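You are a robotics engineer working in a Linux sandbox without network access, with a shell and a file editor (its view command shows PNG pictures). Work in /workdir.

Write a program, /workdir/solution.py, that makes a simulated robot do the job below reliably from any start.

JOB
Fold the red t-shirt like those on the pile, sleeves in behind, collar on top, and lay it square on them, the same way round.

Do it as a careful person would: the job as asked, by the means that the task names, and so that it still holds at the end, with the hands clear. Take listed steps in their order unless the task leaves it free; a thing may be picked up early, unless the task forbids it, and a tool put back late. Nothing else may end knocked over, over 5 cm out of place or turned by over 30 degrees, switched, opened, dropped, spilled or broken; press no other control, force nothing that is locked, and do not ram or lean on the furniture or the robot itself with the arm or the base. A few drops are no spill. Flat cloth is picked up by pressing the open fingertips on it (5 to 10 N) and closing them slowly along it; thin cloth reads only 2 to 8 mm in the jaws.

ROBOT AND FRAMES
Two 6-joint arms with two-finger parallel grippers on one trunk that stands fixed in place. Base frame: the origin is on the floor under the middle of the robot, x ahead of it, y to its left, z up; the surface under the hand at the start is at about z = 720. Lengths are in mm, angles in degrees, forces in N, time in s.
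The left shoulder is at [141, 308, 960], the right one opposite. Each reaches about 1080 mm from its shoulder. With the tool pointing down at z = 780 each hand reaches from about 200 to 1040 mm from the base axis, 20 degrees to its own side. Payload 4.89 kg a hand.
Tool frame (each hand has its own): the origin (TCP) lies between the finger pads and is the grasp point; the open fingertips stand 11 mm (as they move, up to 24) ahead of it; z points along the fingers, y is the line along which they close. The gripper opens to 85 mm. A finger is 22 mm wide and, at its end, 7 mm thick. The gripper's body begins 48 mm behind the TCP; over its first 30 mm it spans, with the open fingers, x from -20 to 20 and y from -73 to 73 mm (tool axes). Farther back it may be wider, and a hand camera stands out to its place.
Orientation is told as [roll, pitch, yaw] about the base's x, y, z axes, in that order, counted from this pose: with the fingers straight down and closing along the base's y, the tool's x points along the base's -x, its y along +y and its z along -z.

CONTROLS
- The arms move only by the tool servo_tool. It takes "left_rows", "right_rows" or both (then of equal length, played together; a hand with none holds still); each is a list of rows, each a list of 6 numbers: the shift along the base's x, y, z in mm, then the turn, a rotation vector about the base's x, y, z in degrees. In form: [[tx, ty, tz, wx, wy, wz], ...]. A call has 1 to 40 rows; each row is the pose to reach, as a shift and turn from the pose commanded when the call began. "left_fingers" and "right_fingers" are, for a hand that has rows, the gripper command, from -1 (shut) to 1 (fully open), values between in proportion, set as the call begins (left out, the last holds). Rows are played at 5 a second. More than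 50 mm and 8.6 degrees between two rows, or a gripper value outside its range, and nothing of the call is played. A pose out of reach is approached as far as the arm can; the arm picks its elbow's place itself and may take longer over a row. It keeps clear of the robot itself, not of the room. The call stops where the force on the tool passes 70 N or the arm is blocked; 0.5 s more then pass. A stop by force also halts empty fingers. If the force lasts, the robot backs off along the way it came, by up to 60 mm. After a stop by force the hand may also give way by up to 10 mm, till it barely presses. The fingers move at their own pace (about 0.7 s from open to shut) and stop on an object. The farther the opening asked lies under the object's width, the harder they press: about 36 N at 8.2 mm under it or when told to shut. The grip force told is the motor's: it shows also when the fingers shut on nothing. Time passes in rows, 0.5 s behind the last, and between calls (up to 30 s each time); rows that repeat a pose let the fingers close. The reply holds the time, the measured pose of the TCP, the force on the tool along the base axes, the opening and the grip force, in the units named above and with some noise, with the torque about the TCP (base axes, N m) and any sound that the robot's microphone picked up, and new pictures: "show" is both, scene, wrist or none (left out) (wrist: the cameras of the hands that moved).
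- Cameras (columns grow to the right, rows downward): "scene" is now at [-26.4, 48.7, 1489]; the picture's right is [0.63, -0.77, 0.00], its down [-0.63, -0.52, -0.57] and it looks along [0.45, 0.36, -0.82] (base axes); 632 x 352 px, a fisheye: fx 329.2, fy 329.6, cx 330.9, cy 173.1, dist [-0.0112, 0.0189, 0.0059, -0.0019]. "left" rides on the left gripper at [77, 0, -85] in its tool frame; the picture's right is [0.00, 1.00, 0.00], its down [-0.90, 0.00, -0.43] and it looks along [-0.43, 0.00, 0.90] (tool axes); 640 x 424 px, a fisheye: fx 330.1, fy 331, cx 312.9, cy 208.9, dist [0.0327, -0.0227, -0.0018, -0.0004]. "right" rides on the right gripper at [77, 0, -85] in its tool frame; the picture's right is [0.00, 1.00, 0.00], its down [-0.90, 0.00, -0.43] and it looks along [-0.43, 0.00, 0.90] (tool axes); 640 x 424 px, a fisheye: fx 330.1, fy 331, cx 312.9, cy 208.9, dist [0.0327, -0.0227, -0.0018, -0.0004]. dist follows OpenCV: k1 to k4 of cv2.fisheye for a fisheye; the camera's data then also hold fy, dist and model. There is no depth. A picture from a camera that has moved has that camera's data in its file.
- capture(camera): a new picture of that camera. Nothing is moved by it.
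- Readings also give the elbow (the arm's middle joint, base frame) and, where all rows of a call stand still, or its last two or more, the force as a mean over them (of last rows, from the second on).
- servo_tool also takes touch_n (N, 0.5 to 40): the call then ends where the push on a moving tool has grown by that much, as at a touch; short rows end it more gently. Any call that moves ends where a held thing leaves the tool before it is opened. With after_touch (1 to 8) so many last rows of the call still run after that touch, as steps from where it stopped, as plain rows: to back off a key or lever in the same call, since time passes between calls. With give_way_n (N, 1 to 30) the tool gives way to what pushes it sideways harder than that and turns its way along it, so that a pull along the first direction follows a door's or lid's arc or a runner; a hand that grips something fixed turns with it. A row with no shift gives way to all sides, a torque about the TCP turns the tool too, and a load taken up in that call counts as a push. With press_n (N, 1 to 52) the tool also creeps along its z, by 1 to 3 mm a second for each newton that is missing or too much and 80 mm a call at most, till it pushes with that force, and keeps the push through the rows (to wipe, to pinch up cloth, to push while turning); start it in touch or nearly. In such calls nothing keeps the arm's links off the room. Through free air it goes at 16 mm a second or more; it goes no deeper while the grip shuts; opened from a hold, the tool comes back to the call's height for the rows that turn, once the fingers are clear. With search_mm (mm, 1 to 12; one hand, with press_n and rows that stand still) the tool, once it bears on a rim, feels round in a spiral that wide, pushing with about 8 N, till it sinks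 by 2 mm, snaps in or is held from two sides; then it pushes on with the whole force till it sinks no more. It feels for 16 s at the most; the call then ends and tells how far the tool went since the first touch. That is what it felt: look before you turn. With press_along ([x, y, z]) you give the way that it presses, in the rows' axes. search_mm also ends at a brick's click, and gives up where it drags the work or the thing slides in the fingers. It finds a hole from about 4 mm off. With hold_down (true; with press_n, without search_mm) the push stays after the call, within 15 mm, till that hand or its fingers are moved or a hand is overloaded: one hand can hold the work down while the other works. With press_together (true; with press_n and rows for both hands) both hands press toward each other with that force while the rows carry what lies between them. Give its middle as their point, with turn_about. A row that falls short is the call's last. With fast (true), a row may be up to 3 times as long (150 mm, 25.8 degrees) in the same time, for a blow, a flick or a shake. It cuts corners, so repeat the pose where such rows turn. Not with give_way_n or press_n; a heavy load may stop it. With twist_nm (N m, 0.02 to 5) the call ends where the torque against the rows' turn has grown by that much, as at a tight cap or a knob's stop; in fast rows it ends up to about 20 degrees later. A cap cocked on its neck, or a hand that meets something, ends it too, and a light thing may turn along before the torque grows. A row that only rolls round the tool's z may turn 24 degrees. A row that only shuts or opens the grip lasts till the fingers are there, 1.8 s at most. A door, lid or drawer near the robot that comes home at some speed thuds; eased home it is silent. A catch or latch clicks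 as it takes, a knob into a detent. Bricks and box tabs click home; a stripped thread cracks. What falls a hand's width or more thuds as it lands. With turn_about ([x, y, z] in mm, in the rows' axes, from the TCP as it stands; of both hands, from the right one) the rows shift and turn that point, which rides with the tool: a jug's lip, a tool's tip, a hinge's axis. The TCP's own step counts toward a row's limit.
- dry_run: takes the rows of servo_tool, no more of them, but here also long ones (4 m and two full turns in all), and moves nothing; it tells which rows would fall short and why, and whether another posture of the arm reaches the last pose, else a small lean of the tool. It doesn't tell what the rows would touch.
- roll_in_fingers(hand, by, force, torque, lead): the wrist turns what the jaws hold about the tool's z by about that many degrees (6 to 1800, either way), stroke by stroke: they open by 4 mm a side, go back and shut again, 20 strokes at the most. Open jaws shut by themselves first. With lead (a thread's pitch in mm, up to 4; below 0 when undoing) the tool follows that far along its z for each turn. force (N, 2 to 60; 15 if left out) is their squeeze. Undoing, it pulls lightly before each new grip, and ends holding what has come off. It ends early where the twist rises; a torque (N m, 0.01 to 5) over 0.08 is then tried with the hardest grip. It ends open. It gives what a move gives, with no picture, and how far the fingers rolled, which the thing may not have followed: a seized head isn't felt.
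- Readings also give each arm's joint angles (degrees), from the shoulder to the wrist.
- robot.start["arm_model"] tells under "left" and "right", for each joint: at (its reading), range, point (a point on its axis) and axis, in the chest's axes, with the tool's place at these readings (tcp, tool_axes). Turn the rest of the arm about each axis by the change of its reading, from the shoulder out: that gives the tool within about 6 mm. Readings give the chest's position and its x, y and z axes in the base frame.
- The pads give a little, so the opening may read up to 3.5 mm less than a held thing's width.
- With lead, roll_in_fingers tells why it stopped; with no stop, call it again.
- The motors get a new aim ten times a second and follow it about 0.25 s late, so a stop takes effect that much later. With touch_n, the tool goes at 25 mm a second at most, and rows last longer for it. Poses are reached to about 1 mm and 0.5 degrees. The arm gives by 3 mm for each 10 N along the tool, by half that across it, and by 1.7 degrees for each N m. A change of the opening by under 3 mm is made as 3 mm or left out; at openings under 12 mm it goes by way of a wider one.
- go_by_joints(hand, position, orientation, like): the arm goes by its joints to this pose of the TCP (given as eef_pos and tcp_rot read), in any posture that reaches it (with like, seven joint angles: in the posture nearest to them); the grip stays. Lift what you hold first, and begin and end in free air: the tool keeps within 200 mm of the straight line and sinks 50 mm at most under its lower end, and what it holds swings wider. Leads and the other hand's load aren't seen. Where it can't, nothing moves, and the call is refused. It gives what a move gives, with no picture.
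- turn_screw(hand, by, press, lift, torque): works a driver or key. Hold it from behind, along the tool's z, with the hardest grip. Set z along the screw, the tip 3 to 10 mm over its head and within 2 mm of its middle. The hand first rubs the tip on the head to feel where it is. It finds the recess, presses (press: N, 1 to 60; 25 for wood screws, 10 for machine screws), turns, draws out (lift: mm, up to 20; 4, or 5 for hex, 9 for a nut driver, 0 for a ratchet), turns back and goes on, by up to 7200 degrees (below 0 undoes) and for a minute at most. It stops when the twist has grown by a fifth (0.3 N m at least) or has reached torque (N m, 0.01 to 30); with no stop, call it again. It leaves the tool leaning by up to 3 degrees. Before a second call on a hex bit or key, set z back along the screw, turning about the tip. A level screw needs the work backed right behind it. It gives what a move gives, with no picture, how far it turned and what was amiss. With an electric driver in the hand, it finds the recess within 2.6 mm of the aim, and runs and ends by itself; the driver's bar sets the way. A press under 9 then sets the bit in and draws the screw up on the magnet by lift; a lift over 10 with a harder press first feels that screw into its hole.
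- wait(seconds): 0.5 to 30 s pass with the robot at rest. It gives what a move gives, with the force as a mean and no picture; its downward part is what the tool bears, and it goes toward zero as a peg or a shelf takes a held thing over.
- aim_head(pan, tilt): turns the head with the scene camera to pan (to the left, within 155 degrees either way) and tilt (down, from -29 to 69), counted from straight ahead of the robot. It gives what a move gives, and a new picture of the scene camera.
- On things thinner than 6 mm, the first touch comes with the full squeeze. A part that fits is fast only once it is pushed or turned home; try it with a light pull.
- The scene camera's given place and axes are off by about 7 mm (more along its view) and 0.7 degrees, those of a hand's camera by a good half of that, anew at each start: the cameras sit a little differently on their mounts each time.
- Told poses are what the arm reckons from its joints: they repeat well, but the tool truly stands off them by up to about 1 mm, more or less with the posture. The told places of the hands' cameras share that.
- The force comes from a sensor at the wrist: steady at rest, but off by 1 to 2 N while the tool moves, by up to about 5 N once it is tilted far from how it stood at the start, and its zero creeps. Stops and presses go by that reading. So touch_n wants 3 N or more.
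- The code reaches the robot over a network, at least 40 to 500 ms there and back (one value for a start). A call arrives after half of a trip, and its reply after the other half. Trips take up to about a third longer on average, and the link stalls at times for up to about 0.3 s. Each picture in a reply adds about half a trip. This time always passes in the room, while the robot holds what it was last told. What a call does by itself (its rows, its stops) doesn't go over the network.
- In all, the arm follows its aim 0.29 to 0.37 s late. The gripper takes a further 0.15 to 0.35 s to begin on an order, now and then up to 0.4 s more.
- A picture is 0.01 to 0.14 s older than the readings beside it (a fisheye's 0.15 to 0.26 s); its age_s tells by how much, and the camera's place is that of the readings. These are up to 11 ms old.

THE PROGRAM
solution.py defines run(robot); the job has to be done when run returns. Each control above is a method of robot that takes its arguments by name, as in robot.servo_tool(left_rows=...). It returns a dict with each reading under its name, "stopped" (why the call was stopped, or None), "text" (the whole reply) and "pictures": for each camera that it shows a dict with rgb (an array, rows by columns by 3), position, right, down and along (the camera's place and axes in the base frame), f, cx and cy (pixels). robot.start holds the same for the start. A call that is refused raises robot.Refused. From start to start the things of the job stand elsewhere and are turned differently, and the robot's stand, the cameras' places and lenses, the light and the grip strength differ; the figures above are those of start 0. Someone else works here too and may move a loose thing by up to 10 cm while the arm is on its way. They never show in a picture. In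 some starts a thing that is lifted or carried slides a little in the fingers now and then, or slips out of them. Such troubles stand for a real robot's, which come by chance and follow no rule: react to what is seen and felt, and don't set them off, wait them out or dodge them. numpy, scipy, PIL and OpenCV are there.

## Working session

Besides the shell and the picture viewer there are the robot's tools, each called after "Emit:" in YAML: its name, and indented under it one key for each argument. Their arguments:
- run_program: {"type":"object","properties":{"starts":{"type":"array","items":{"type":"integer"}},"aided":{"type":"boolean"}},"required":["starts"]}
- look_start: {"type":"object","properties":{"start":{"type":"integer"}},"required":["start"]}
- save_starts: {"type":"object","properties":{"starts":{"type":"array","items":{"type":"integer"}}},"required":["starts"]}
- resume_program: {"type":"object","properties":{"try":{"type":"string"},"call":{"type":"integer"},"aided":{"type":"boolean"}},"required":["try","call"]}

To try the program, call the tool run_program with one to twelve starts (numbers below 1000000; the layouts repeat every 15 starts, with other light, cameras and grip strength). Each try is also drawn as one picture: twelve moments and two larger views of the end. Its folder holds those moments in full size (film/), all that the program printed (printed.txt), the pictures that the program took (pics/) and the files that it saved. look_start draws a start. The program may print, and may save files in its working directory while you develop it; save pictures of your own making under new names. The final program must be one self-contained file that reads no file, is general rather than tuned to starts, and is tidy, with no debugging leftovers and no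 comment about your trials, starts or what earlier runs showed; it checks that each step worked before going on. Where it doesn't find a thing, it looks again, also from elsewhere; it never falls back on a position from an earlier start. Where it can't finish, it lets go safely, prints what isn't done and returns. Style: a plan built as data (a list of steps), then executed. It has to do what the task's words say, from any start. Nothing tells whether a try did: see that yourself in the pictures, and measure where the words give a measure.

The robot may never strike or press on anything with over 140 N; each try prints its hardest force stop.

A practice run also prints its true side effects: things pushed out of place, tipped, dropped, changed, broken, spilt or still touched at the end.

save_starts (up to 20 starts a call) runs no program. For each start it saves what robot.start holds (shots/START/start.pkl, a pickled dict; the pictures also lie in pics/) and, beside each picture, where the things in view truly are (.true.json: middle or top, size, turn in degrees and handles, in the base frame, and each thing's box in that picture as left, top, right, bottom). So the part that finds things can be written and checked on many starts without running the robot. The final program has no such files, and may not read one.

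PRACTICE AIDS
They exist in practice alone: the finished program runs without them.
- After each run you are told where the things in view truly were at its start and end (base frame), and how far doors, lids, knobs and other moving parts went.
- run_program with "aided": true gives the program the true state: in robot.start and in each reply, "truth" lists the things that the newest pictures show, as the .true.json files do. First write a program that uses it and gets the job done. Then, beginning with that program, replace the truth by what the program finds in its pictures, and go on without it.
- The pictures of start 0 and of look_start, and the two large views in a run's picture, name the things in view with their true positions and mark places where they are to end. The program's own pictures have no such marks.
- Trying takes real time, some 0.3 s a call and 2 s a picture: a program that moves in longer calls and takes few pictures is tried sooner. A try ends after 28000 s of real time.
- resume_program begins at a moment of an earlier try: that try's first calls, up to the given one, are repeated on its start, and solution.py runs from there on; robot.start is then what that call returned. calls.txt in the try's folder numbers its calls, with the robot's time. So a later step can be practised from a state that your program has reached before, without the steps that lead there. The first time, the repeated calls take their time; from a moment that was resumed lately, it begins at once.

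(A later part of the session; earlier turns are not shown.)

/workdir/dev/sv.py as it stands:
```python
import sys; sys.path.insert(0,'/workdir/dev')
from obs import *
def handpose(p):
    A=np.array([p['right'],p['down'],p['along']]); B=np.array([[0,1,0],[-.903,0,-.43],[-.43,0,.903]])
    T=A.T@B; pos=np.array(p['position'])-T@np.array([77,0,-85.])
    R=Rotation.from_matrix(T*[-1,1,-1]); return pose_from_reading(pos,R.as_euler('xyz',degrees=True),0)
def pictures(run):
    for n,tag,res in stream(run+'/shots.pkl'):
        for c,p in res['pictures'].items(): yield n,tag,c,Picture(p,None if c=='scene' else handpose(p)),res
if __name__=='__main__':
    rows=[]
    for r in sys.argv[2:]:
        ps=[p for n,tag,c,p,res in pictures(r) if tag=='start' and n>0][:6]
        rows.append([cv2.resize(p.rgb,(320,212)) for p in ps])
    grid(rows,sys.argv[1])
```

```bash
cd /workdir; cat src/60_handling.py; cat dev/final.py
```

```text
# ---------------------------------------------------------------- handling cloth

def fold_track(line, height, back, drag, resting):
    """The fingertips' track for a fold on the mat: up till the flap hangs free, then down over the flap.

    `line` stands on the fold and faces the part that is to end on top. The fold comes to lie `drag` behind it.
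    """
    rise, fall = np.linspace(0, 1, 4), np.linspace(0, 1, 7)
    return pose(line.at(np.r_[back * rise, back - (back + drag) * fall]),
                TABLE + np.r_[height * rise, height + (resting - height) * fall],
                bearing(line.forward) + 90, np.outer(np.r_[0 * rise, fall], line.forward))


def lift_track(line, goal, floor):
    """The fingertips' track that lifts the shirt by its cross fold, on this line, and drapes it over the pile."""
    rise, cross, fall = np.linspace(0, 1, 4), np.r_[np.linspace(0, 1, 6)[1:], 1, 1], np.linspace(0, 1, 10)
    rim, hang = goal.size[0] / 2, goal.size[0] - RIDGE + 3
    yaw, turn = bearing(line.forward) + 90, wrap(bearing(goal.forward) - bearing(line.forward))
    lifted, over = line.at(185), goal.at(rim + 40)
    return np.vstack([pose(line.at(185 * rise), TABLE + (hang + 28) * rise, yaw),
                      pose(lifted + np.outer(cross, over - lifted), floor + 20 + hang, yaw + turn * cross),
                      pose(goal.at(rim + 40 - (2 * rim + 41 - RIDGE) * fall), floor + hang + 10 - (hang - 12) * fall, yaw + turn,
                           np.outer(fall, goal.forward))])


def askew(p):
    """How far a hand leans toward one of its fingers."""
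    return abs(p[4:] @ heading(p[3] + 90))


def levelled(p):
    """A pose turned about the vertical so that, if it leans, both fingers come down more nearly together."""
    most = 2.5 * norm(p[4:])
    return p + [0, 0, 0, np.clip(wrap(bearing(p[4:]) - p[3], 180), -most, most), 0, 0]


def leaving(p, direction):
    """Waypoints from a pose out over the edge that was held there, and up."""
    return p + np.array([np.r_[40 * direction, up, 0, 0, 0] for up in (0, 45)])


class Shove:
    """A push that slides the pile along an arc toward a place, or an array of such pushes.

    The open fingers bear on the side of the lowest shirt. They steer the pile so long as the arc is wide.
    """

    RADIUS = 400.0
    LEANS = (15.0, 8.0, 0.0)    # leaning, a hand clears a shirt that juts out on top; leaning more, it rides up

    def __init__(self, pile, place):
        aim, chord = bearing(place - pile.origin), norm(place - pile.origin)
        side = np.round(wrap(aim - bearing(pile.forward)) / 90)
        way = bearing(pile.forward) + 90 * side
        off = wrap(aim - way)
        bend = np.sign(off) * np.minimum(abs(off), np.degrees(chord / (2 * self.RADIUS)))
        self.length = chord * np.cos(np.radians(off - bend)) / np.sinc(bend / 180)
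        gone, bent = (np.multiply.outer(np.linspace(0, 1, 7), whole) for whole in (self.length, bend))
        middles = Frame(pile.origin, heading(way + bent)).at(gone * np.sinc(bent / 180))
        self.piles = Rectangle(middles, heading(bearing(pile.forward) + 2 * bent), *pile.size)
        self.way = way + 2 * bent
        self.edges = Frame(middles - np.where(side % 2, *pile.size[::-1])[..., None] / 2 * heading(self.way), heading(self.way))

    @classmethod
    def choices(cls):
        """Places in the pile's frame to which one push takes it."""
        side, length, bend = np.meshgrid(np.arange(0, 360, 90), np.arange(40.0, 481.0, 40.0), np.linspace(-0.9, 0.9, 5))
        return (length[..., None] * heading(side + bend * np.degrees(length / (2 * cls.RADIUS)))).reshape(-1, 2)

    def clearance(self, free):
        """The least that a measure of free ground comes to along the push: round the pile, and at the fingers."""
        rim = self.piles.local_corners()
        rim = np.vstack([rim, (rim + np.roll(rim, 1, 0)) / 2])
        return np.min([*(free(self.piles.at(*point)) for point in rim), free(self.edges.at(-45)) - 50], (0, 1))

    def paths(self, room, loaded):
        """Each way for a hand to come up to the pile, push it and draw back, as (room, hand, path)."""
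        stations, gap = [0, *range(7), 6], np.r_[30, np.zeros(7), 30].reshape(-1, *[1] * self.length.ndim)
        edges, way = self.edges[stations], self.way[stations]
        for hand, lean, turn in itertools.product(HANDS, self.LEANS[:2 if loaded else 3], (180, 0)):
            ahead, up = FINGER / 2 * heading(lean)
            azimuth = room.arms[hand].azimuth(edges.origin[3])
            yaw = way - way[3] + azimuth + wrap(way[3] + turn - azimuth)
            path = with_tips_at(edges.at(-ahead - gap), TABLE + 4 + up, yaw, lean * edges.forward, OPEN)
            yield room.for_hands({hand: path}).min(0), hand, path

    def room_both_ways(self, room):
        """The least room that a hand has for this push and for the one that brings the pile back, loaded."""
        back = Shove(self.piles[-1], self.piles[0].origin)
        return np.min([np.max([option[0] for option in shove.paths(room, shove is back)], 0) for shove in (self, back)], 0)


class Handling:
    """Pinches cloth up, drapes it and lets go of it."""

    TILT = 28.0     # how far the fingers lean as they lay an edge down
    ASKEW = 10.0    # leaning farther toward one finger, the other one misses the cloth

    def __init__(self, hands, eyes):
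        self.hands, self.eyes, self.room, self.arms = hands, eyes, hands.room, hands.arms
        self.taken = {}

    def either_way(self, hand, path):
        """A path as it is for the two ways round that a hand can hold the same thing."""
        azimuth = self.arms[hand].azimuth(path[0, :2])
        nearer = azimuth + wrap(path[0, 3] - azimuth, 180)
        return [path + [0, 0, 0, yaw - path[0, 3], 0, 0] for yaw in (nearer, nearer - np.copysign(180, nearer - azimuth))]

    def shares(self, *paths):
        """Every way to give each path to a hand, as (merit, room, paths by hand); the best comes first."""
        options = []
        for hands in itertools.permutations(HANDS, len(paths)):
            for ways in itertools.product(*map(self.either_way, hands, paths)):
                given, awkward, room = {}, 0.0, np.inf
                for hand, way in zip(hands, ways):
                    arm = self.arms[hand]
                    given[hand] = arm.leaning_to_reach(way)
                    extra_lean = norm(given[hand][:, 4:] - way[:, 4:])
                    awkward += (0.03 * abs(way[0, 3] - arm.azimuth(way[0, :2])) + 0.002 * norm(way[0, :2] - arm.base[:2])
                                + 1.5 * extra_lean[0] + 0.2 * extra_lean.max())
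                    room = min(room, 8 * (self.ASKEW - askew(given[hand][0])))
                room = min(room, self.room.for_hands(given).min())
                options.append((min(room, 35) + 2 * min(room - 8, 0) - awkward, room, given))
        return sorted(options, key=lambda option: -option[0])

    def hover(self, poses, opening):
        """Bring the open fingers over these poses."""
        if any(abs(self.room.pile.distance(p[:2])) < opening / 2 + 8 for p in poses.values()):
            raise NoRoom("the fingers would straddle the pile's edge")
        self.hands.travel({hand: raised(p, self.room.floor(p[:2]) + fingertip_reach(opening) + 70) for hand, p in poses.items()},
                          grips=dict.fromkeys(poses, opening))

    def pinch(self, poses, shirt, opening):
        """From above these poses, press the open fingertips on the cloth and shut them."""
        hands, lowest = self.hands, TABLE + fingertip_reach(opening)
        if any(self.eyes.has_moved(shirt, hand) for hand in poses):
            raise Missed("the shirt has been moved")
        hands.move({hand: [raised(p, hands.at[hand][2] - 46)] for hand, p in poses.items()})
        for hand, p in poses.items():
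            hands.move({hand: [raised(p, lowest - 4)]}, speed=25, touch_n=6)
        for hand, p in poses.items():
            # The lower finger of a hand that leans would rise off the cloth as it shuts.
            sink = opening / 2 * np.sin(np.radians(askew(p)))
            self.taken[hand] = raised(hands.at[hand], max(hands.at[hand][2], lowest + 3) - sink)
        if not hands.move({hand: [p] for hand, p in self.taken.items()}, grips=dict.fromkeys(poses, 0.0)):
            hands.grip(dict.fromkeys(poses, 0.0))
        if min(map(hands.opening, poses)) < 1.0:
            raise Missed("the fingers shut on nothing")

    def carry(self, paths, speed):
        if not self.hands.move(paths, speed) or min(map(self.hands.opening, paths)) < 0.5:
            raise Trouble("a move with the shirt was stopped, or the shirt slipped")

    def let_go(self, direction, opening):
        """Open the fingers and brush them out over the edge that they held, which flattens it."""
        paths = {}
        for hand in self.taken:
            at = self.hands.at[hand]
            paths[hand] = [at] * 4 + [*self.arms[hand].leaning_to_reach(leaving(at, direction))]
        self.taken = {}
        if not self.hands.move(paths, speed=160, grips=dict.fromkeys(paths, opening)):
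            self.put_down()

    def put_down(self):
        """After a mishap: lower what the hands hold to where they took it, let go and rise."""
        hands = self.hands
        if any(norm(hands.at[hand][:3] - p[:3]) > 20 for hand, p in self.taken.items()):
            hands.move({hand: [raised(hands.at[hand], max(hands.at[hand][2], HOVER_Z)), raised(p, HOVER_Z + 50),
                               raised(p, p[2] + 40)] for hand, p in self.taken.items()}, speed=160)
        self.taken = {}
        for hand in HANDS:
            at = hands.at[hand]
            hands.move({hand: [at] * 5 + [raised(at, max(at[2], HOVER_Z + 50))]}, speed=160, grips={hand: 50.0})

    def lay_out(self, shirt, grip, yaw, side):
        """Lift the shirt by one place and draw that toward one side of the mat. Gives a frame there that faces along it."""
        room = self.room
        end, angle = room.places()
        way = heading(angle)
        cloth = np.min([room.for_cloth(end - back * way) - wide
                        for back, wide in ((-80, 30), (0, 60), (150, 120), (300, 140), (430, 110), (560, 30))], 0)
        end, angle, way, cloth = (part[cloth > min(cloth.max() - 30, -10)] for part in (end, angle, way, cloth))
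        both = np.min([room.for_two([end + 75 * way, end - 410 * way], z).max(0) for z in (TABLE + 24, HOVER_Z + 100)], 0)
        best = None
        for hand, arm in self.arms.items():
            last = pose(end, TABLE + 32, arm.azimuth(end) + wrap(angle - arm.azimuth(end), 180))
            high = arm.leaning_to_reach(pose(end - 540 * way, TABLE + 540, last[:, 3]))
            down = arm.leaning_to_reach(np.linspace(high, pose(end - 70 * way, TABLE + 50, last[:, 3]), 5))
            rooms = np.min([cloth, both, room.for_hands({hand: last}), room.for_hands({hand: down}).min(0) + 20], 0)
            for (first,) in self.either_way(hand, pose([grip], TABLE + 24, yaw)):
                first = arm.leaning_to_reach(first)
                score = (np.minimum(rooms, 40) + 2 * min(room.for_hands({hand: first}) - 10, 0) + 35 * side * way[:, 1]
                         - 0.02 * norm(high[:, :2] - grip) - 0.03 * abs(last[:, 3] - first[3])
                         - 0.1 * norm(high[:, 4:]) - 2 * norm(first[4:]))
                i = np.argmax(score)
                if best is None or score[i] > best[0]:
                    best = score[i], hand, first, down[:, i], last[i], way[i]
        _, hand, first, down, last, way = best
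        if room.for_hands({hand: first}) < -10:
            raise NoRoom("no hand gets at this place")
        self.hover({hand: first}, 45)
        self.pinch({hand: first}, shirt, 45)
        up = self.hands.swing(hand, raised(self.hands.at[hand], 900), down[0])
        self.carry({hand: np.vstack([up, down[0], down, last])}, 240)
        self.let_go(way, 45)
        return Frame(last[:2], -way)

    def spread(self, shirt, grips, span, drop, wanted, may_flip=True):
        """Lift the shirt by two places, pull it taut between them and draw it out on the mat.

        `span` is about how far apart they will be and `drop` how far the shirt hangs.
        `wanted` rates frames on the held edge that face along the shirt. Gives the frame chosen.
        """
        along = np.r_[np.linspace(drop + 70, 60, 7), 0, -40, -40]
        heights = TABLE + np.r_[np.linspace(drop + 60, 50, 7), 30, 24, 75]
        options = [(merit, Pair(self.arms, {hand: levelled(path[0]) for hand, path in given.items()}))
                   for merit, room, given in self.shares(*[pose([xy], TABLE + 24, yaw) for xy, yaw in grips]) if room > -8][:4]
        landings = [(merit, pair, *self.landing(pair, shirt, span, along, heights, wanted, may_flip)) for merit, pair in options]
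        if not any(np.isfinite(landing[2]) for landing in landings):
            raise NoRoom("the hands have no room to lift the shirt by both places")
        _, pair, _, frame, angle = max(landings, key=lambda landing: landing[0] / 2 + landing[2])
        hands = self.hands
        self.hover(pair.first, 40)
        self.pinch(pair.first, shirt, 40)
        self.carry(pair.lifted(frame.at(along[0]), heights[0], angle, np.linspace(0, 1, 5)), 240)
        pull = heading(angle) * max(span + 35 - pair.gap, 30) / 2
        hands.move({hand: [hands.at[hand] + np.r_[arm.side * pull, 0, 0, 0, 0]] for hand, arm in self.arms.items()},
                   speed=50, touch_n=3.5)
        width = norm(tips_of(hands.at["left"]) - tips_of(hands.at["right"])) - 16
        self.carry(pair.at(frame.at(along[:-2]), heights[:-2], angle, width), 220)
        self.let_go(-frame.forward, 45)
        return frame

    def landing(self, pair, shirt, span, along, heights, wanted, may_flip):
        """Where best to draw out the shirt that this pair of hands holds: a score, the frame and the hands' line."""
        room, run = self.room, along[0]
        lying = np.copysign(1, dot(shirt.points.mean(0) - pair.middle, heading(pair.angle - 90)))

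        def ranked(end, angle):
            frame, line = Frame(end, heading(angle)), 90 + wrap(angle + 90 * lying - 90, 180 if may_flip else 360)
            cloth = np.min([room.for_cloth(frame.at(back, wide * side)) for side in (-1, 0, 1) for back, wide
                            in ((-35, span / 2), (run * 0.3, 200), (run * 0.6, 250), (run - 70, 200), (run, 130))], 0)
            cloth[abs(line - 90) > 100] = -1e3
            keep = np.flatnonzero(cloth > min(cloth.max() - 30, -15))
            frame, line, cloth = (part[keep[::len(keep) // 3000 + 1]] for part in (frame, line, cloth))
            drawn = [pair.at(frame.at(back), z, line, span) for back, z in zip(along, heights)]
            lifted = [pair.lifted(frame.at(run), heights[0], line, share) for share in np.linspace(0, 1, 5)]
            clear = np.min([*map(room.for_hands, lifted + drawn), *(room.off_pile(p[hand]) for p in drawn for hand in HANDS)], 0)
            score = (np.minimum(np.minimum(cloth, clear + 25), 35) + 2 * np.minimum(clear - 5, 0) + wanted(frame)
                     - 0.03 * abs(line - 90) - 0.02 * abs(line - pair.angle) - 0.01 * norm(frame.at(run) - pair.middle))
            for hand in HANDS:
                lean = norm(drawn[0][hand][:, 4:])
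                score -= 0.1 * lean + 0.4 * np.maximum(lean - 25, 0) + 1.3 * norm(drawn[-2][hand][:, 4:])
            score[clear < -10] = -np.inf
            order = np.argsort(-score)
            return score[order], frame[order], line[order]

        rough = ranked(*room.places(20.0, 7.5))[1][:6]
        nudges = (5, 5, 2) * np.array(list(itertools.product(range(-2, 3), repeat=3)))
        fine = (np.c_[rough.origin, bearing(rough.forward)][:, None] + nudges).reshape(-1, 3)
        return [part[0] for part in ranked(fine[:, :2], fine[:, 2])]

    def ways_along(self, track, span, stretch=0.0):
        """The hands' paths for holding a ridge `span` apart and stretching it a little, with their room; the best come first.

        The track's lean is a share of TILT. Where the hands need room they tilt less, lean apart or lean to one side.
        """
        track = np.vstack([track, leaving(track[-1], -unit(track[-1, 4:]))])
        along, lifted = heading(track[:, 3]), np.arange(len(track))[:, None] > 0
        aside = along * np.interp(np.arange(len(track)), (0, len(track) / 2), (0, 1))[:, None]
        apart, options = (span + stretch * lifted) / 2, []
        for sway in (0, 12, -12):
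            for share, parted in itertools.product((1.0, 0.5, 0.0), (0, 8, 16)):
                lean = np.where(lifted, share, 1) * self.TILT * track[:, 4:] + sway * aside
                merit, room, given = self.shares(*(with_tips_at(track[:, :2] + side * apart * along, track[:, 2], track[:, 3],
                                                                lean - side * parted * along * lifted) for side in (1, -1)))[0]
                options.append((merit + 12 * share - parted - abs(sway) / 2, room, given))
            if not -120 < max(room for _, room, _ in options) < 5:
                break
        return [option[1:] for option in sorted(options, key=lambda option: -option[0])]

    def follow(self, shirt, opening, track, *hold):
        """Pinch up a ridge with both hands, take it along a track and let go of it."""
        for room, given in self.ways_along(track, *hold)[:4]:
            if room > -15:
                first = {hand: path[0] for hand, path in given.items()}
                self.hover(first, opening)
                if self.hands.can_follow(given):
                    self.pinch(first, shirt, opening)
                    self.carry({hand: path[1:-2] for hand, path in given.items()}, 135)
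                    return self.let_go(-unit(track[-1, 4:]), 30)
        raise NoRoom("the hands have no room for this fold")

    def push(self, shove, loaded):
        """Slide the pile over the mat, with or without the red shirt on it. Gives about where that has left it."""
        hands = self.hands
        room, hand, path = max(shove.paths(self.room, loaded), key=lambda option: min(option[0], 15))
        if room < -10:
            raise NoRoom("no hand gets behind the pile")
        hands.travel({hand: raised(path[0], HOVER_Z)}, grips={hand: OPEN})
        hands.move({hand: [raised(path[0], path[0, 2] + 45)]})
        if hands.move({hand: path[:1]}, speed=25, touch_n=6):
            hands.move({hand: path[1:-1]}, speed=60)
        at = hands.at[hand]
        back = at + path[-1] - path[-2]
        hands.move({hand: [back, raised(back, HOVER_Z)]}, speed=160)
        return shove.piles[np.argmin(norm(path[1:-1, :2] - at[:2]))]

    def feel_height(self, xy, above):
        """The height at which shut fingertips meet something as they come down on a place."""
        (hand, (p,)), = self.shares(with_tips_at([xy], above, bearing(xy)))[0][2].items()
        self.hands.travel({hand: p}, grips={hand: 0.0})
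        touched = not self.hands.move({hand: [p - [0, 0, above - TABLE - 10, 0, 0, 0]]}, speed=9, touch_n=3.5)
        height = tips_of(self.hands.at[hand])[2]
        self.hands.move({hand: [p]})
        if not touched:
            raise Trouble("the pile is not where it was seen")
        return height + 1


class Pair:
    """Two hands that hold the cloth and move as one."""

    def __init__(self, arms, first):
        self.arms, self.first = arms, first
        between = first["left"][:2] - first["right"][:2]
        self.middle, self.gap, self.angle = first["right"][:2] + between / 2, norm(between), 90 + wrap(bearing(between) - 90)

    def at(self, middle, z, angle, width):
        half, turn = width / 2 * heading(angle), angle - self.angle
        return {hand: arm.leaning_to_reach(pose(middle + arm.side * half, z, self.first[hand][3] + turn))
                for hand, arm in self.arms.items()}

    def lifted(self, middle, z, angle, share):
        """The poses at some share of the way from where the cloth was taken up to this place."""
        xy = self.middle + (middle - self.middle) * np.asarray(share)[..., None]
        return self.at(xy, np.interp(share, (0, 0.7), (HOVER_Z, z)), self.angle + (angle - self.angle) * share, self.gap - 10)
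"""final.py out RUN[:k]... : the packet in the last pictures of an unlogged try (k: k-th view of it on the pile), against the pile"""
import sys,json,os; sys.path.insert(0,'/workdir/dev')
from sv import *
from h3 import PILE
def load(f):
    p=json.load(open(f)); p['rgb']=cv2.imread(f[:-4]+'png')[...,::-1].copy(); return Picture(p,handpose(p))
ims=[]
for a in sys.argv[2:]:
    r,_,k=a.partition(':'); lay=int(r.split('start')[1])%15; d=f'runs/{r}/pics/'
    fs=sorted((f for f in os.listdir(d) if f.endswith('.json') and 'true' not in f),key=lambda f:int(f.split('_')[0]))
    if k: fs=[f for f in fs if int(f.split('_')[0])<=int(k)]
    P=Rectangle(PILE[lay][:2],heading(PILE[lay][2]),229,189); ps=sorted((load(d+f) for f in fs[-2:]),key=lambda p:norm(p.origin[:2]-P.origin))
    sh=Shirt(TopView(ps,P.origin,400,772,1.)); K=Rectangle.fitted(sh.outline.ring).facing(P.forward).reaching(sh.outline.ring)
    if k: P=Rectangle(K.origin,K.forward,229,189)
    L=P.local(sh.outline.ring)
    print(a,f"back {L[:,0].min()+114.5:4.0f} front {L[:,0].max()-114.5:4.0f} right {L[:,1].min()+94.5:4.0f} left {L[:,1].max()-94.5:4.0f} extent {np.ptp(K.local(sh.outline.ring),axis=0).round()} fit {K.size.round()} turn {wrap(bearing(K.forward)-bearing(P.forward)):.1f} out {K.distance(sh.outline.ring).max():.0f}")
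    g=np.arange(160,-160,-1.); pts=P.at(g[:,None]+0*g,g[None]+0*g[:,None]); v=TopView(ps,P.origin,240,772,1.); im=cv2.remap(v.rgb,v.cells(pts)[...,::-1].astype('f4'),None,cv2.INTER_LINEAR)
    cv2.rectangle(im,(160-94,160-114),(160+94,160+114),(255,255,255),1); cv2.putText(im,a,(2,12),0,.45,(255,255,255)); ims.append(im)
grid([ims[i:i+4] for i in range(0,len(ims),4)],sys.argv[1])
```

```bash
cd /workdir; ls; ls -d runs/* 2>/dev/null | tail -20; cat src/45_shapes.py
```

```text
dev
old
pics
runs
shots
solution.py
src
start0
view
runs/029_start111
runs/029_start113
runs/029_start114
runs/029_start115
runs/029_start116
runs/029_start117
runs/029_start119
runs/030_start114
runs/031_start120
runs/031_start121
runs/031_start122
runs/031_start124
runs/031_start125
runs/031_start126
runs/031_start127
runs/031_start128
runs/031_start129
runs/031_start131
runs/031_start132
runs/031_start133


# ---------------------------------------------------------------- shapes

class Frame:
    """A place on the table with a direction, or an array of them: `along` runs that way and `across` to its left."""

    def __init__(self, origin, forward):
        self.origin, self.forward = np.asarray(origin, float), np.asarray(forward, float)

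    def __getitem__(self, index):
        part = copy.copy(self)
        part.origin, part.forward = self.origin[index], self.forward[index]
        return part

    def local(self, xy):
        return np.stack([dot(xy - self.origin, self.forward), dot(xy - self.origin, left_of(self.forward))], -1)

    def at(self, along, across=0.0):
        along, across = np.asarray(along)[..., None], np.asarray(across)[..., None]
        return self.origin + along * self.forward + across * left_of(self.forward)


class Rectangle(Frame):
    def __init__(self, middle, forward, length, width):
        super().__init__(middle, forward)
        self.size = np.array([length, width])

    def distance(self, xy):
        outside = abs(self.local(xy)) - self.size / 2
        return norm(np.maximum(outside, 0)) + np.minimum(outside.max(-1), 0)

    def local_corners(self):
        return self.size / 2 * [[1, 1], [-1, 1], [-1, -1], [1, -1]]

    def corners(self):
        return self.at(*self.local_corners().T)

    def facing(self, direction):
        """The same rectangle, with the side that lies most nearly that way as its front."""
        turns = int(np.round(wrap(bearing(direction) - bearing(self.forward)) / 90))
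        return Rectangle(self.origin, heading(bearing(self.forward) + 90 * turns), *np.roll(self.size, turns))

    @staticmethod
    def fitted(ring):
        """The rectangle that most of an outline runs along."""
        middle, size, angle = cv2.minAreaRect(ring.astype(np.float32))
        fit = np.r_[middle, angle, size]
        for slack in (12.0, 3.0):
            fit = optimize.least_squares(lambda q: Rectangle(q[:2], heading(q[2]), *q[3:]).distance(ring), fit,
                                         loss="cauchy", f_scale=slack).x
        return Rectangle(fit[:2], heading(fit[2]), *fit[3:])

    def reaching(self, ring):
        """The same rectangle with its front moved to the foremost point of an outline."""
        back, front = -self.size[0] / 2, self.local(ring)[:, 0].max()
        return Rectangle(self.at((back + front) / 2), self.forward, front - back, self.size[1])


def hollow(shape, ring):
    """How deep an outline dips in the middle of a rectangle's front, as it does at the neck."""
    along, across = shape.local(ring).T
    near, share = along > shape.size[0] / 4, abs(across) / shape.size[1]
    return along[near & (share > 0.2) & (share < 0.36)].max(initial=0) - along[near & (share < 0.08)].max(initial=0)


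def folded_shape(ring):
    """The rectangle round a folded shirt, whose front is the side with the neck."""
    box = Rectangle.fitted(ring)
    sides = [box.facing(heading(bearing(box.forward) + turn)) for turn in (0, 90, 180, 270)]
    return max(sides, key=lambda side: hollow(side, ring)).reaching(ring)


class Outline:
    """A closed, counter-clockwise line of points STEP apart."""

    STEP = 4.0

    def __init__(self, ring):
        self.ring, self.tree = ring, cKDTree(ring)
        self.outward = -left_of(unit(np.roll(ring, -2, 0) - np.roll(ring, 2, 0)))
        self.before = bearing(np.roll(ring, 2, 0) - np.roll(ring, 10, 0))
        self.after = bearing(np.roll(ring, -10, 0) - np.roll(ring, -2, 0))
        turn = wrap(bearing(np.roll(ring, -7, 0) - ring) - bearing(ring - np.roll(ring, 7, 0)))
        self.corners = np.flatnonzero((turn >= min(turn.max(), 35)) & (turn == ndimage.maximum_filter1d(turn, 11, mode="wrap")))

    def nearest(self, xy):
        return self.ring[self.tree.query(xy)[1]]

    def nearest_corner(self, xy):
        return min(self.ring[self.corners], key=lambda corner: norm(corner - xy))

    def farthest(self, direction):
        return self.ring[np.argmax(self.ring @ direction)]

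    def straight_from(self, index):
        """How far the outline runs straight on from one of its points, on the side where that is farther."""
        lengths = []
        for way in (1, -1):
            run = self.ring[(index + way * np.arange(3, 55)) % len(self.ring)]
            off_chord = abs((run - run[0]) @ left_of(unit(run - run[0])).T)
            lengths.append(self.STEP * np.argmax(np.r_[np.triu(off_chord).max(0) > 12, True]))
        return max(lengths)

    def edge(self, frame, outward, within):
        """The straight line along the part that faces one way and lies within bounds in a frame.

        Gives it as a frame that faces outward, and how far that part stands out from it.
        """
        local = frame.local(self.ring)
        part = self.ring[(self.outward @ outward > 0.3) & (local > within[0]).all(1) & (local < within[1]).all(1)]
        if len(part) < 10:
            raise Trouble("an edge of the shirt is not where it should be")
        *way, x, y = cv2.fitLine(part.astype(np.float32), cv2.DIST_HUBER, 2.0, 0.01, 0.01).ravel()
        line = Frame((x, y), left_of(way) * np.sign(left_of(way) @ outward))
        return line, line.local(part)[:, 0].max()


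class Pattern:
    """The outline of the shirt lying flat, in a frame that runs from the middle of the hem to the collar."""

    HEM, ARMPIT, CUFF, TIP, HORN, NAPE = np.array([(0, 160), (262, 160), (238, 203), (320, 250), (428, 54), (412, 0)], float)

    def __init__(self, drawn_in=0.0):
        seam, self.corner = (self.TIP + self.HORN) / 2, self.HEM - (0, drawn_in)
        half = [("hem", (0, 0), self.corner), ("side", self.corner, self.ARMPIT - (40, drawn_in / 2)),
                ("cuff", self.CUFF, self.TIP), ("sleeve", self.TIP, seam), ("shoulder", seam, self.HORN),
                ("neck", self.HORN, self.NAPE)]
        points, outward, parts = [], [], []
        for (name, start, end), side in itertools.product(half, (1, -1)):
            line = resampled(np.array([start, end], float), 9.0)
            points.append((line[1:] + line[:-1]) / 2 * (1, side))
            outward += [left_of(unit(line[-1] - line[0])) * (1, side)] * len(points[-1])
            parts += [(name, side)] * len(points[-1])
        self.points, self.outward, self.parts = np.vstack(points), np.array(outward), parts

    def chosen(self, names, sides=(1, -1)):
        return np.array([name in names and side in sides for name, side in self.parts])

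    def _agreement(self, outline, origins, angles, use):
        frames = Frame(origins[:, None], heading(angles)[:, None])
        points = frames.at(*self.points[use].T)
        outward = frames.at(*self.outward[use].T) - frames.origin
        distance, index = outline.tree.query(points)
        facing = np.clip((dot(outward, outline.outward[index]) - 0.6) / 0.25, 0, 1)
        return points, outward, dot(outline.ring[index] - points, outward), distance, facing

    def agreement(self, outline, frame, use, slack=8.0):
        """Which share of these parts of the pattern runs along the outline."""
        *_, distance, facing = self._agreement(outline, frame.origin[None], bearing(frame.forward)[None], use)
        return float(np.mean(facing * np.exp(-(distance / slack) ** 4)))

    def _settled(self, outline, origins, angles, use):
        for slack in (25, 25, 20, 15, 12, 9, 7, 7):
            points, outward, off, distance, facing = self._agreement(outline, origins, angles, use)
            weight = facing * np.exp(-(distance / slack) ** 2)
            centres = points.mean(1)
            effect = np.dstack([outward, dot(left_of(points - centres[:, None]), outward) / 200])
            normal = np.einsum("hn,hni,hnj->hij", weight, effect, effect) + 0.3 * np.eye(3)
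            step = np.linalg.solve(normal, np.einsum("hn,hni,hn->hi", weight, effect, off)[..., None])[..., 0]
            origins = origins + step[:, :2] + left_of(origins - centres) * step[:, 2:] / 200
            angles = angles + np.degrees(step[:, 2] / 200)
        return origins, angles

    def refit(self, outline, frame, use):
        """The frame near this one in which these parts of the pattern lie on the outline."""
        origins, angles = self._settled(outline, frame.origin[None], bearing(frame.forward)[None], use)
        return Frame(origins[0], heading(angles[0]))

    def match(self, outline, anchors, use, stray):
        """Lay parts of the pattern on the outline, trying each anchor on each corner. Gives the best frame and score."""
        origins, angles = [], []
        for (anchor, before, after), corner in itertools.product(anchors, outline.corners):
            for angle in (outline.before[corner] - bearing(anchor - before), outline.after[corner] - bearing(after - anchor)):
                origins.append(outline.ring[corner] - Frame((0, 0), heading(angle)).at(*anchor))
                angles.append(angle)
        origins, angles = self._settled(outline, np.array(origins), np.array(angles), use)
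        *_, distance, facing = self._agreement(outline, origins, angles, use)
        scores = np.mean(facing * np.exp(-(distance / 8.0) ** 4), 1)
        along, across = np.moveaxis(Frame(origins[:, None], heading(angles)[:, None]).local(outline.ring), -1, 0)
        scores -= np.mean(stray(along, across), 1)
        best = np.argmax(scores)
        return Frame(origins[best], heading(angles[best])), float(scores[best])

    @staticmethod
    def _anchor(corner, toward_hem, toward_neck, side):
        corner, before, after = (np.array(p) * (1, side) for p in (corner, toward_neck, toward_hem))
        return (corner, before, after) if side > 0 else (corner, after, before)

    @classmethod
    def find_hem(cls, outline):
        """The frame and score of the hem with the sides next to it. Its corners may be drawn in a little."""
        def stray(along, across):
            return 2 * ((along < -20) | (along < 170) & (abs(across) > cls.HEM[1] + 25))

        found = []
        for pattern in map(cls, (0.0, 7.0, 14.0)):
            anchors = [cls._anchor(pattern.corner, (0, 0), cls.ARMPIT, side) for side in (1, -1)]
            found.append(pattern.match(outline, anchors, pattern.chosen(("hem", "side")), stray))
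        return max(found, key=lambda match: match[1])

    def find_sleeve(self, outline):
        """The frame, score and side of the sleeve that best shows with its shoulder and the neck."""
        found = []
        for side in (1, -1):
            use = self.chosen(("cuff", "sleeve", "shoulder"), (side,)) | self.chosen(("neck",))
            anchors = [self._anchor(self.TIP, self.CUFF, self.HORN, side), self._anchor(self.CUFF, self.ARMPIT, self.TIP, side)]
            found.append(self.match(outline, anchors, use, lambda along, across: along > self.HORN[0] + 30) + (side,))
        return max(found, key=lambda match: match[1])
```

```bash
cd /workdir; python3 dev/final.py view/a.png $(cd runs; ls -d 031_*); for r in runs/031_*; do echo $r; cat $r/printed.txt; done; ls runs/031_start121; cat dev/full.py
```

```text
031_start120 back    7 front    2 right   -4 left   -1 extent [225. 192.] fit [222. 183.] turn 2.8 out 7
031_start121 back    2 front    6 right  -11 left   18 extent [236. 216.] fit [232. 195.] turn -3.0 out 16
031_start122 back  -15 front    0 right  -10 left   12 extent [234. 204.] fit [231. 193.] turn -6.5 out 8
031_start124 back    0 front    4 right    0 left    1 extent [233. 190.] fit [231. 176.] turn -0.1 out 8
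031_start125 back    5 front    2 right  -11 left   -6 extent [226. 192.] fit [223. 185.] turn -4.1 out 4
031_start126 back    1 front   11 right   -8 left    3 extent [239. 200.] fit [236. 179.] turn 0.7 out 13
031_start127 back    6 front    7 right  -11 left    2 extent [230. 202.] fit [228. 183.] turn 1.1 out 13
031_start128 back    2 front    6 right   -5 left    4 extent [233. 197.] fit [231. 187.] turn -1.6 out 6
031_start129 back    0 front    8 right   -0 left   21 extent [234. 212.] fit [232. 188.] turn 2.8 out 14
031_start131 back   -6 front   17 right  -19 left   -7 extent [244. 196.] fit [241. 187.] turn 9.2 out 7
031_start132 back   -4 front    6 right  -14 left    9 extent [237. 213.] fit [235. 192.] turn 2.0 out 16
031_start133 back   -1 front   -2 right   -5 left  -13 extent [227. 181.] fit [225. 168.] turn 0.5 out 8
runs/031_start120
The folded shirt lies on the pile.
runs/031_start121
The folded shirt lies on the pile.
runs/031_start122
Could not see that the shirt lies neatly: the shirt does not lie square on the pile.
The folded shirt lies on the pile.
runs/031_start124
The folded shirt lies on the pile.
runs/031_start125
The folded shirt lies on the pile.
runs/031_start126
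The folded shirt lies on the pile.
runs/031_start127
The folded shirt lies on the pile.
runs/031_start128
The folded shirt lies on the pile.
runs/031_start129
The folded shirt lies on the pile.
runs/031_start131
The folded shirt lies on the pile.
runs/031_start132
The folded shirt lies on the pile.
runs/031_start133
The folded shirt lies on the pile.
calls.txt
film
film.png
pics
printed.txt
solution.py

CAP=760
_run=run
def run(robot):
    robot=Rec(robot); guarded(lambda:_run(robot))
```

View /workdir/view/a.png

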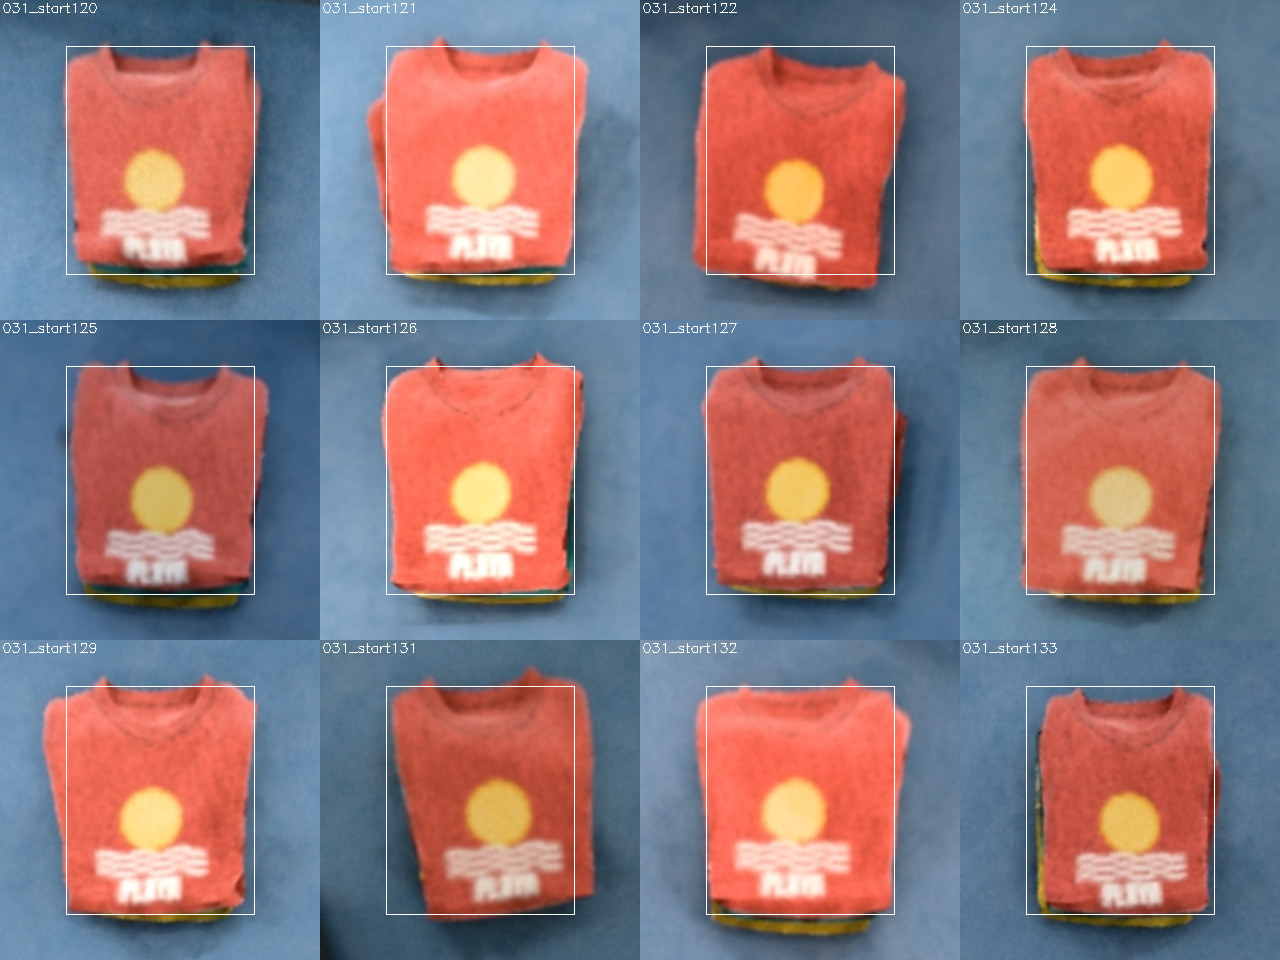

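```bash
cd /workdir; cat dev/allviews.py; cat dev/sv.py | head -60; tail -30 runs/031_start132/calls.txt | cut -c1-200; ls runs/031_start132/pics | tail -30
```

```text
"""allviews.py out RUN : every pair of look pictures of an unlogged try, from above"""
import sys,json,os; sys.path.insert(0,'/workdir/dev')
from sv import *
def load(f):
    p=json.load(open(f)); p['rgb']=cv2.imread(f[:-4]+'png')[...,::-1].copy(); return Picture(p,handpose(p))
ims=[]
for r in sys.argv[2:]:
    d=f'runs/{r}/pics/'; fs=sorted((f for f in os.listdir(d) if f.endswith('.json') and 'true' not in f and 'scene' not in f),key=lambda f:int(f.split('_')[0]))
    P=[(int(f.split('_')[0]),load(d+f)) for f in fs]; looks=[]
    for (n,a),(m,b) in zip(P,P[1:]):
        if m==n+1 and a.origin[2]>1200 and b.origin[2]>1200 and n>24:
            if looks and n-looks[-1][0]<6: looks.pop()
            looks.append((m,[a,b]))
    for m,ps in looks:
        try: sh=Shirt(TopView(ps,np.mean([p.origin[:2] for p in ps],0)*1.2,700,725,4.))
        except Trouble: continue
        im=TopView(ps,sh.middle,320,725,3.).rgb[::-1,::-1].copy(); cv2.putText(im,f'{r[9:]}:{m}',(2,12),0,.45,(255,255,255)); ims.append(im)
grid([ims[i:i+7] for i in range(0,len(ims),7)],sys.argv[1])
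import sys; sys.path.insert(0,'/workdir/dev')
from obs import *
def handpose(p):
    A=np.array([p['right'],p['down'],p['along']]); B=np.array([[0,1,0],[-.903,0,-.43],[-.43,0,.903]])
    T=A.T@B; pos=np.array(p['position'])-T@np.array([77,0,-85.])
    R=Rotation.from_matrix(T*[-1,1,-1]); return pose_from_reading(pos,R.as_euler('xyz',degrees=True),0)
def pictures(run):
    for n,tag,res in stream(run+'/shots.pkl'):
        for c,p in res['pictures'].items(): yield n,tag,c,Picture(p,None if c=='scene' else handpose(p)),res
if __name__=='__main__':
    rows=[]
    for r in sys.argv[2:]:
        ps=[p for n,tag,c,p,res in pictures(r) if tag=='start' and n>0][:6]
        rows.append([cv2.resize(p.rgb,(320,212)) for p in ps])
    grid(rows,sys.argv[1])
110 270.3 s capture
111 270.9 s capture
112 275.1 s servo_tool
113 275.6 s dry_run
114 276.0 s capture
115 276.6 s capture
116 278.2 s servo_tool
117 280.5 s servo_tool
118 282.6 s servo_tool
119 285.6 s servo_tool
120 290.4 s servo_tool
121 293.6 s servo_tool
122 296.3 s servo_tool
123 296.7 s capture
124 297.3 s capture
125 299.9 s servo_tool
126 300.3 s capture
127 304.6 s servo_tool
128 305.1 s dry_run
129 305.5 s capture
130 306.1 s capture
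131 307.6 s servo_tool
132 309.8 s servo_tool
133 312.1 s servo_tool
134 316.4 s servo_tool
135 325.4 s servo_tool
136 328.3 s servo_tool
137 332.6 s servo_tool
138 333.0 s capture
139 333.6 s capture
121_left.json
121_left.png
122_right.json
122_right.png
126_left.json
126_left.png
127_right.json
127_right.png
139_left.json
139_left.png
140_right.json
140_right.png
144_left.json
144_left.png
145_right.json
145_right.png
154_left.json
154_left.png
155_right.json
155_right.png
157_right.json
157_right.png
160_left.json
160_left.png
161_right.json
161_right.png
171_left.json
171_left.png
172_right.json
172_right.png
```

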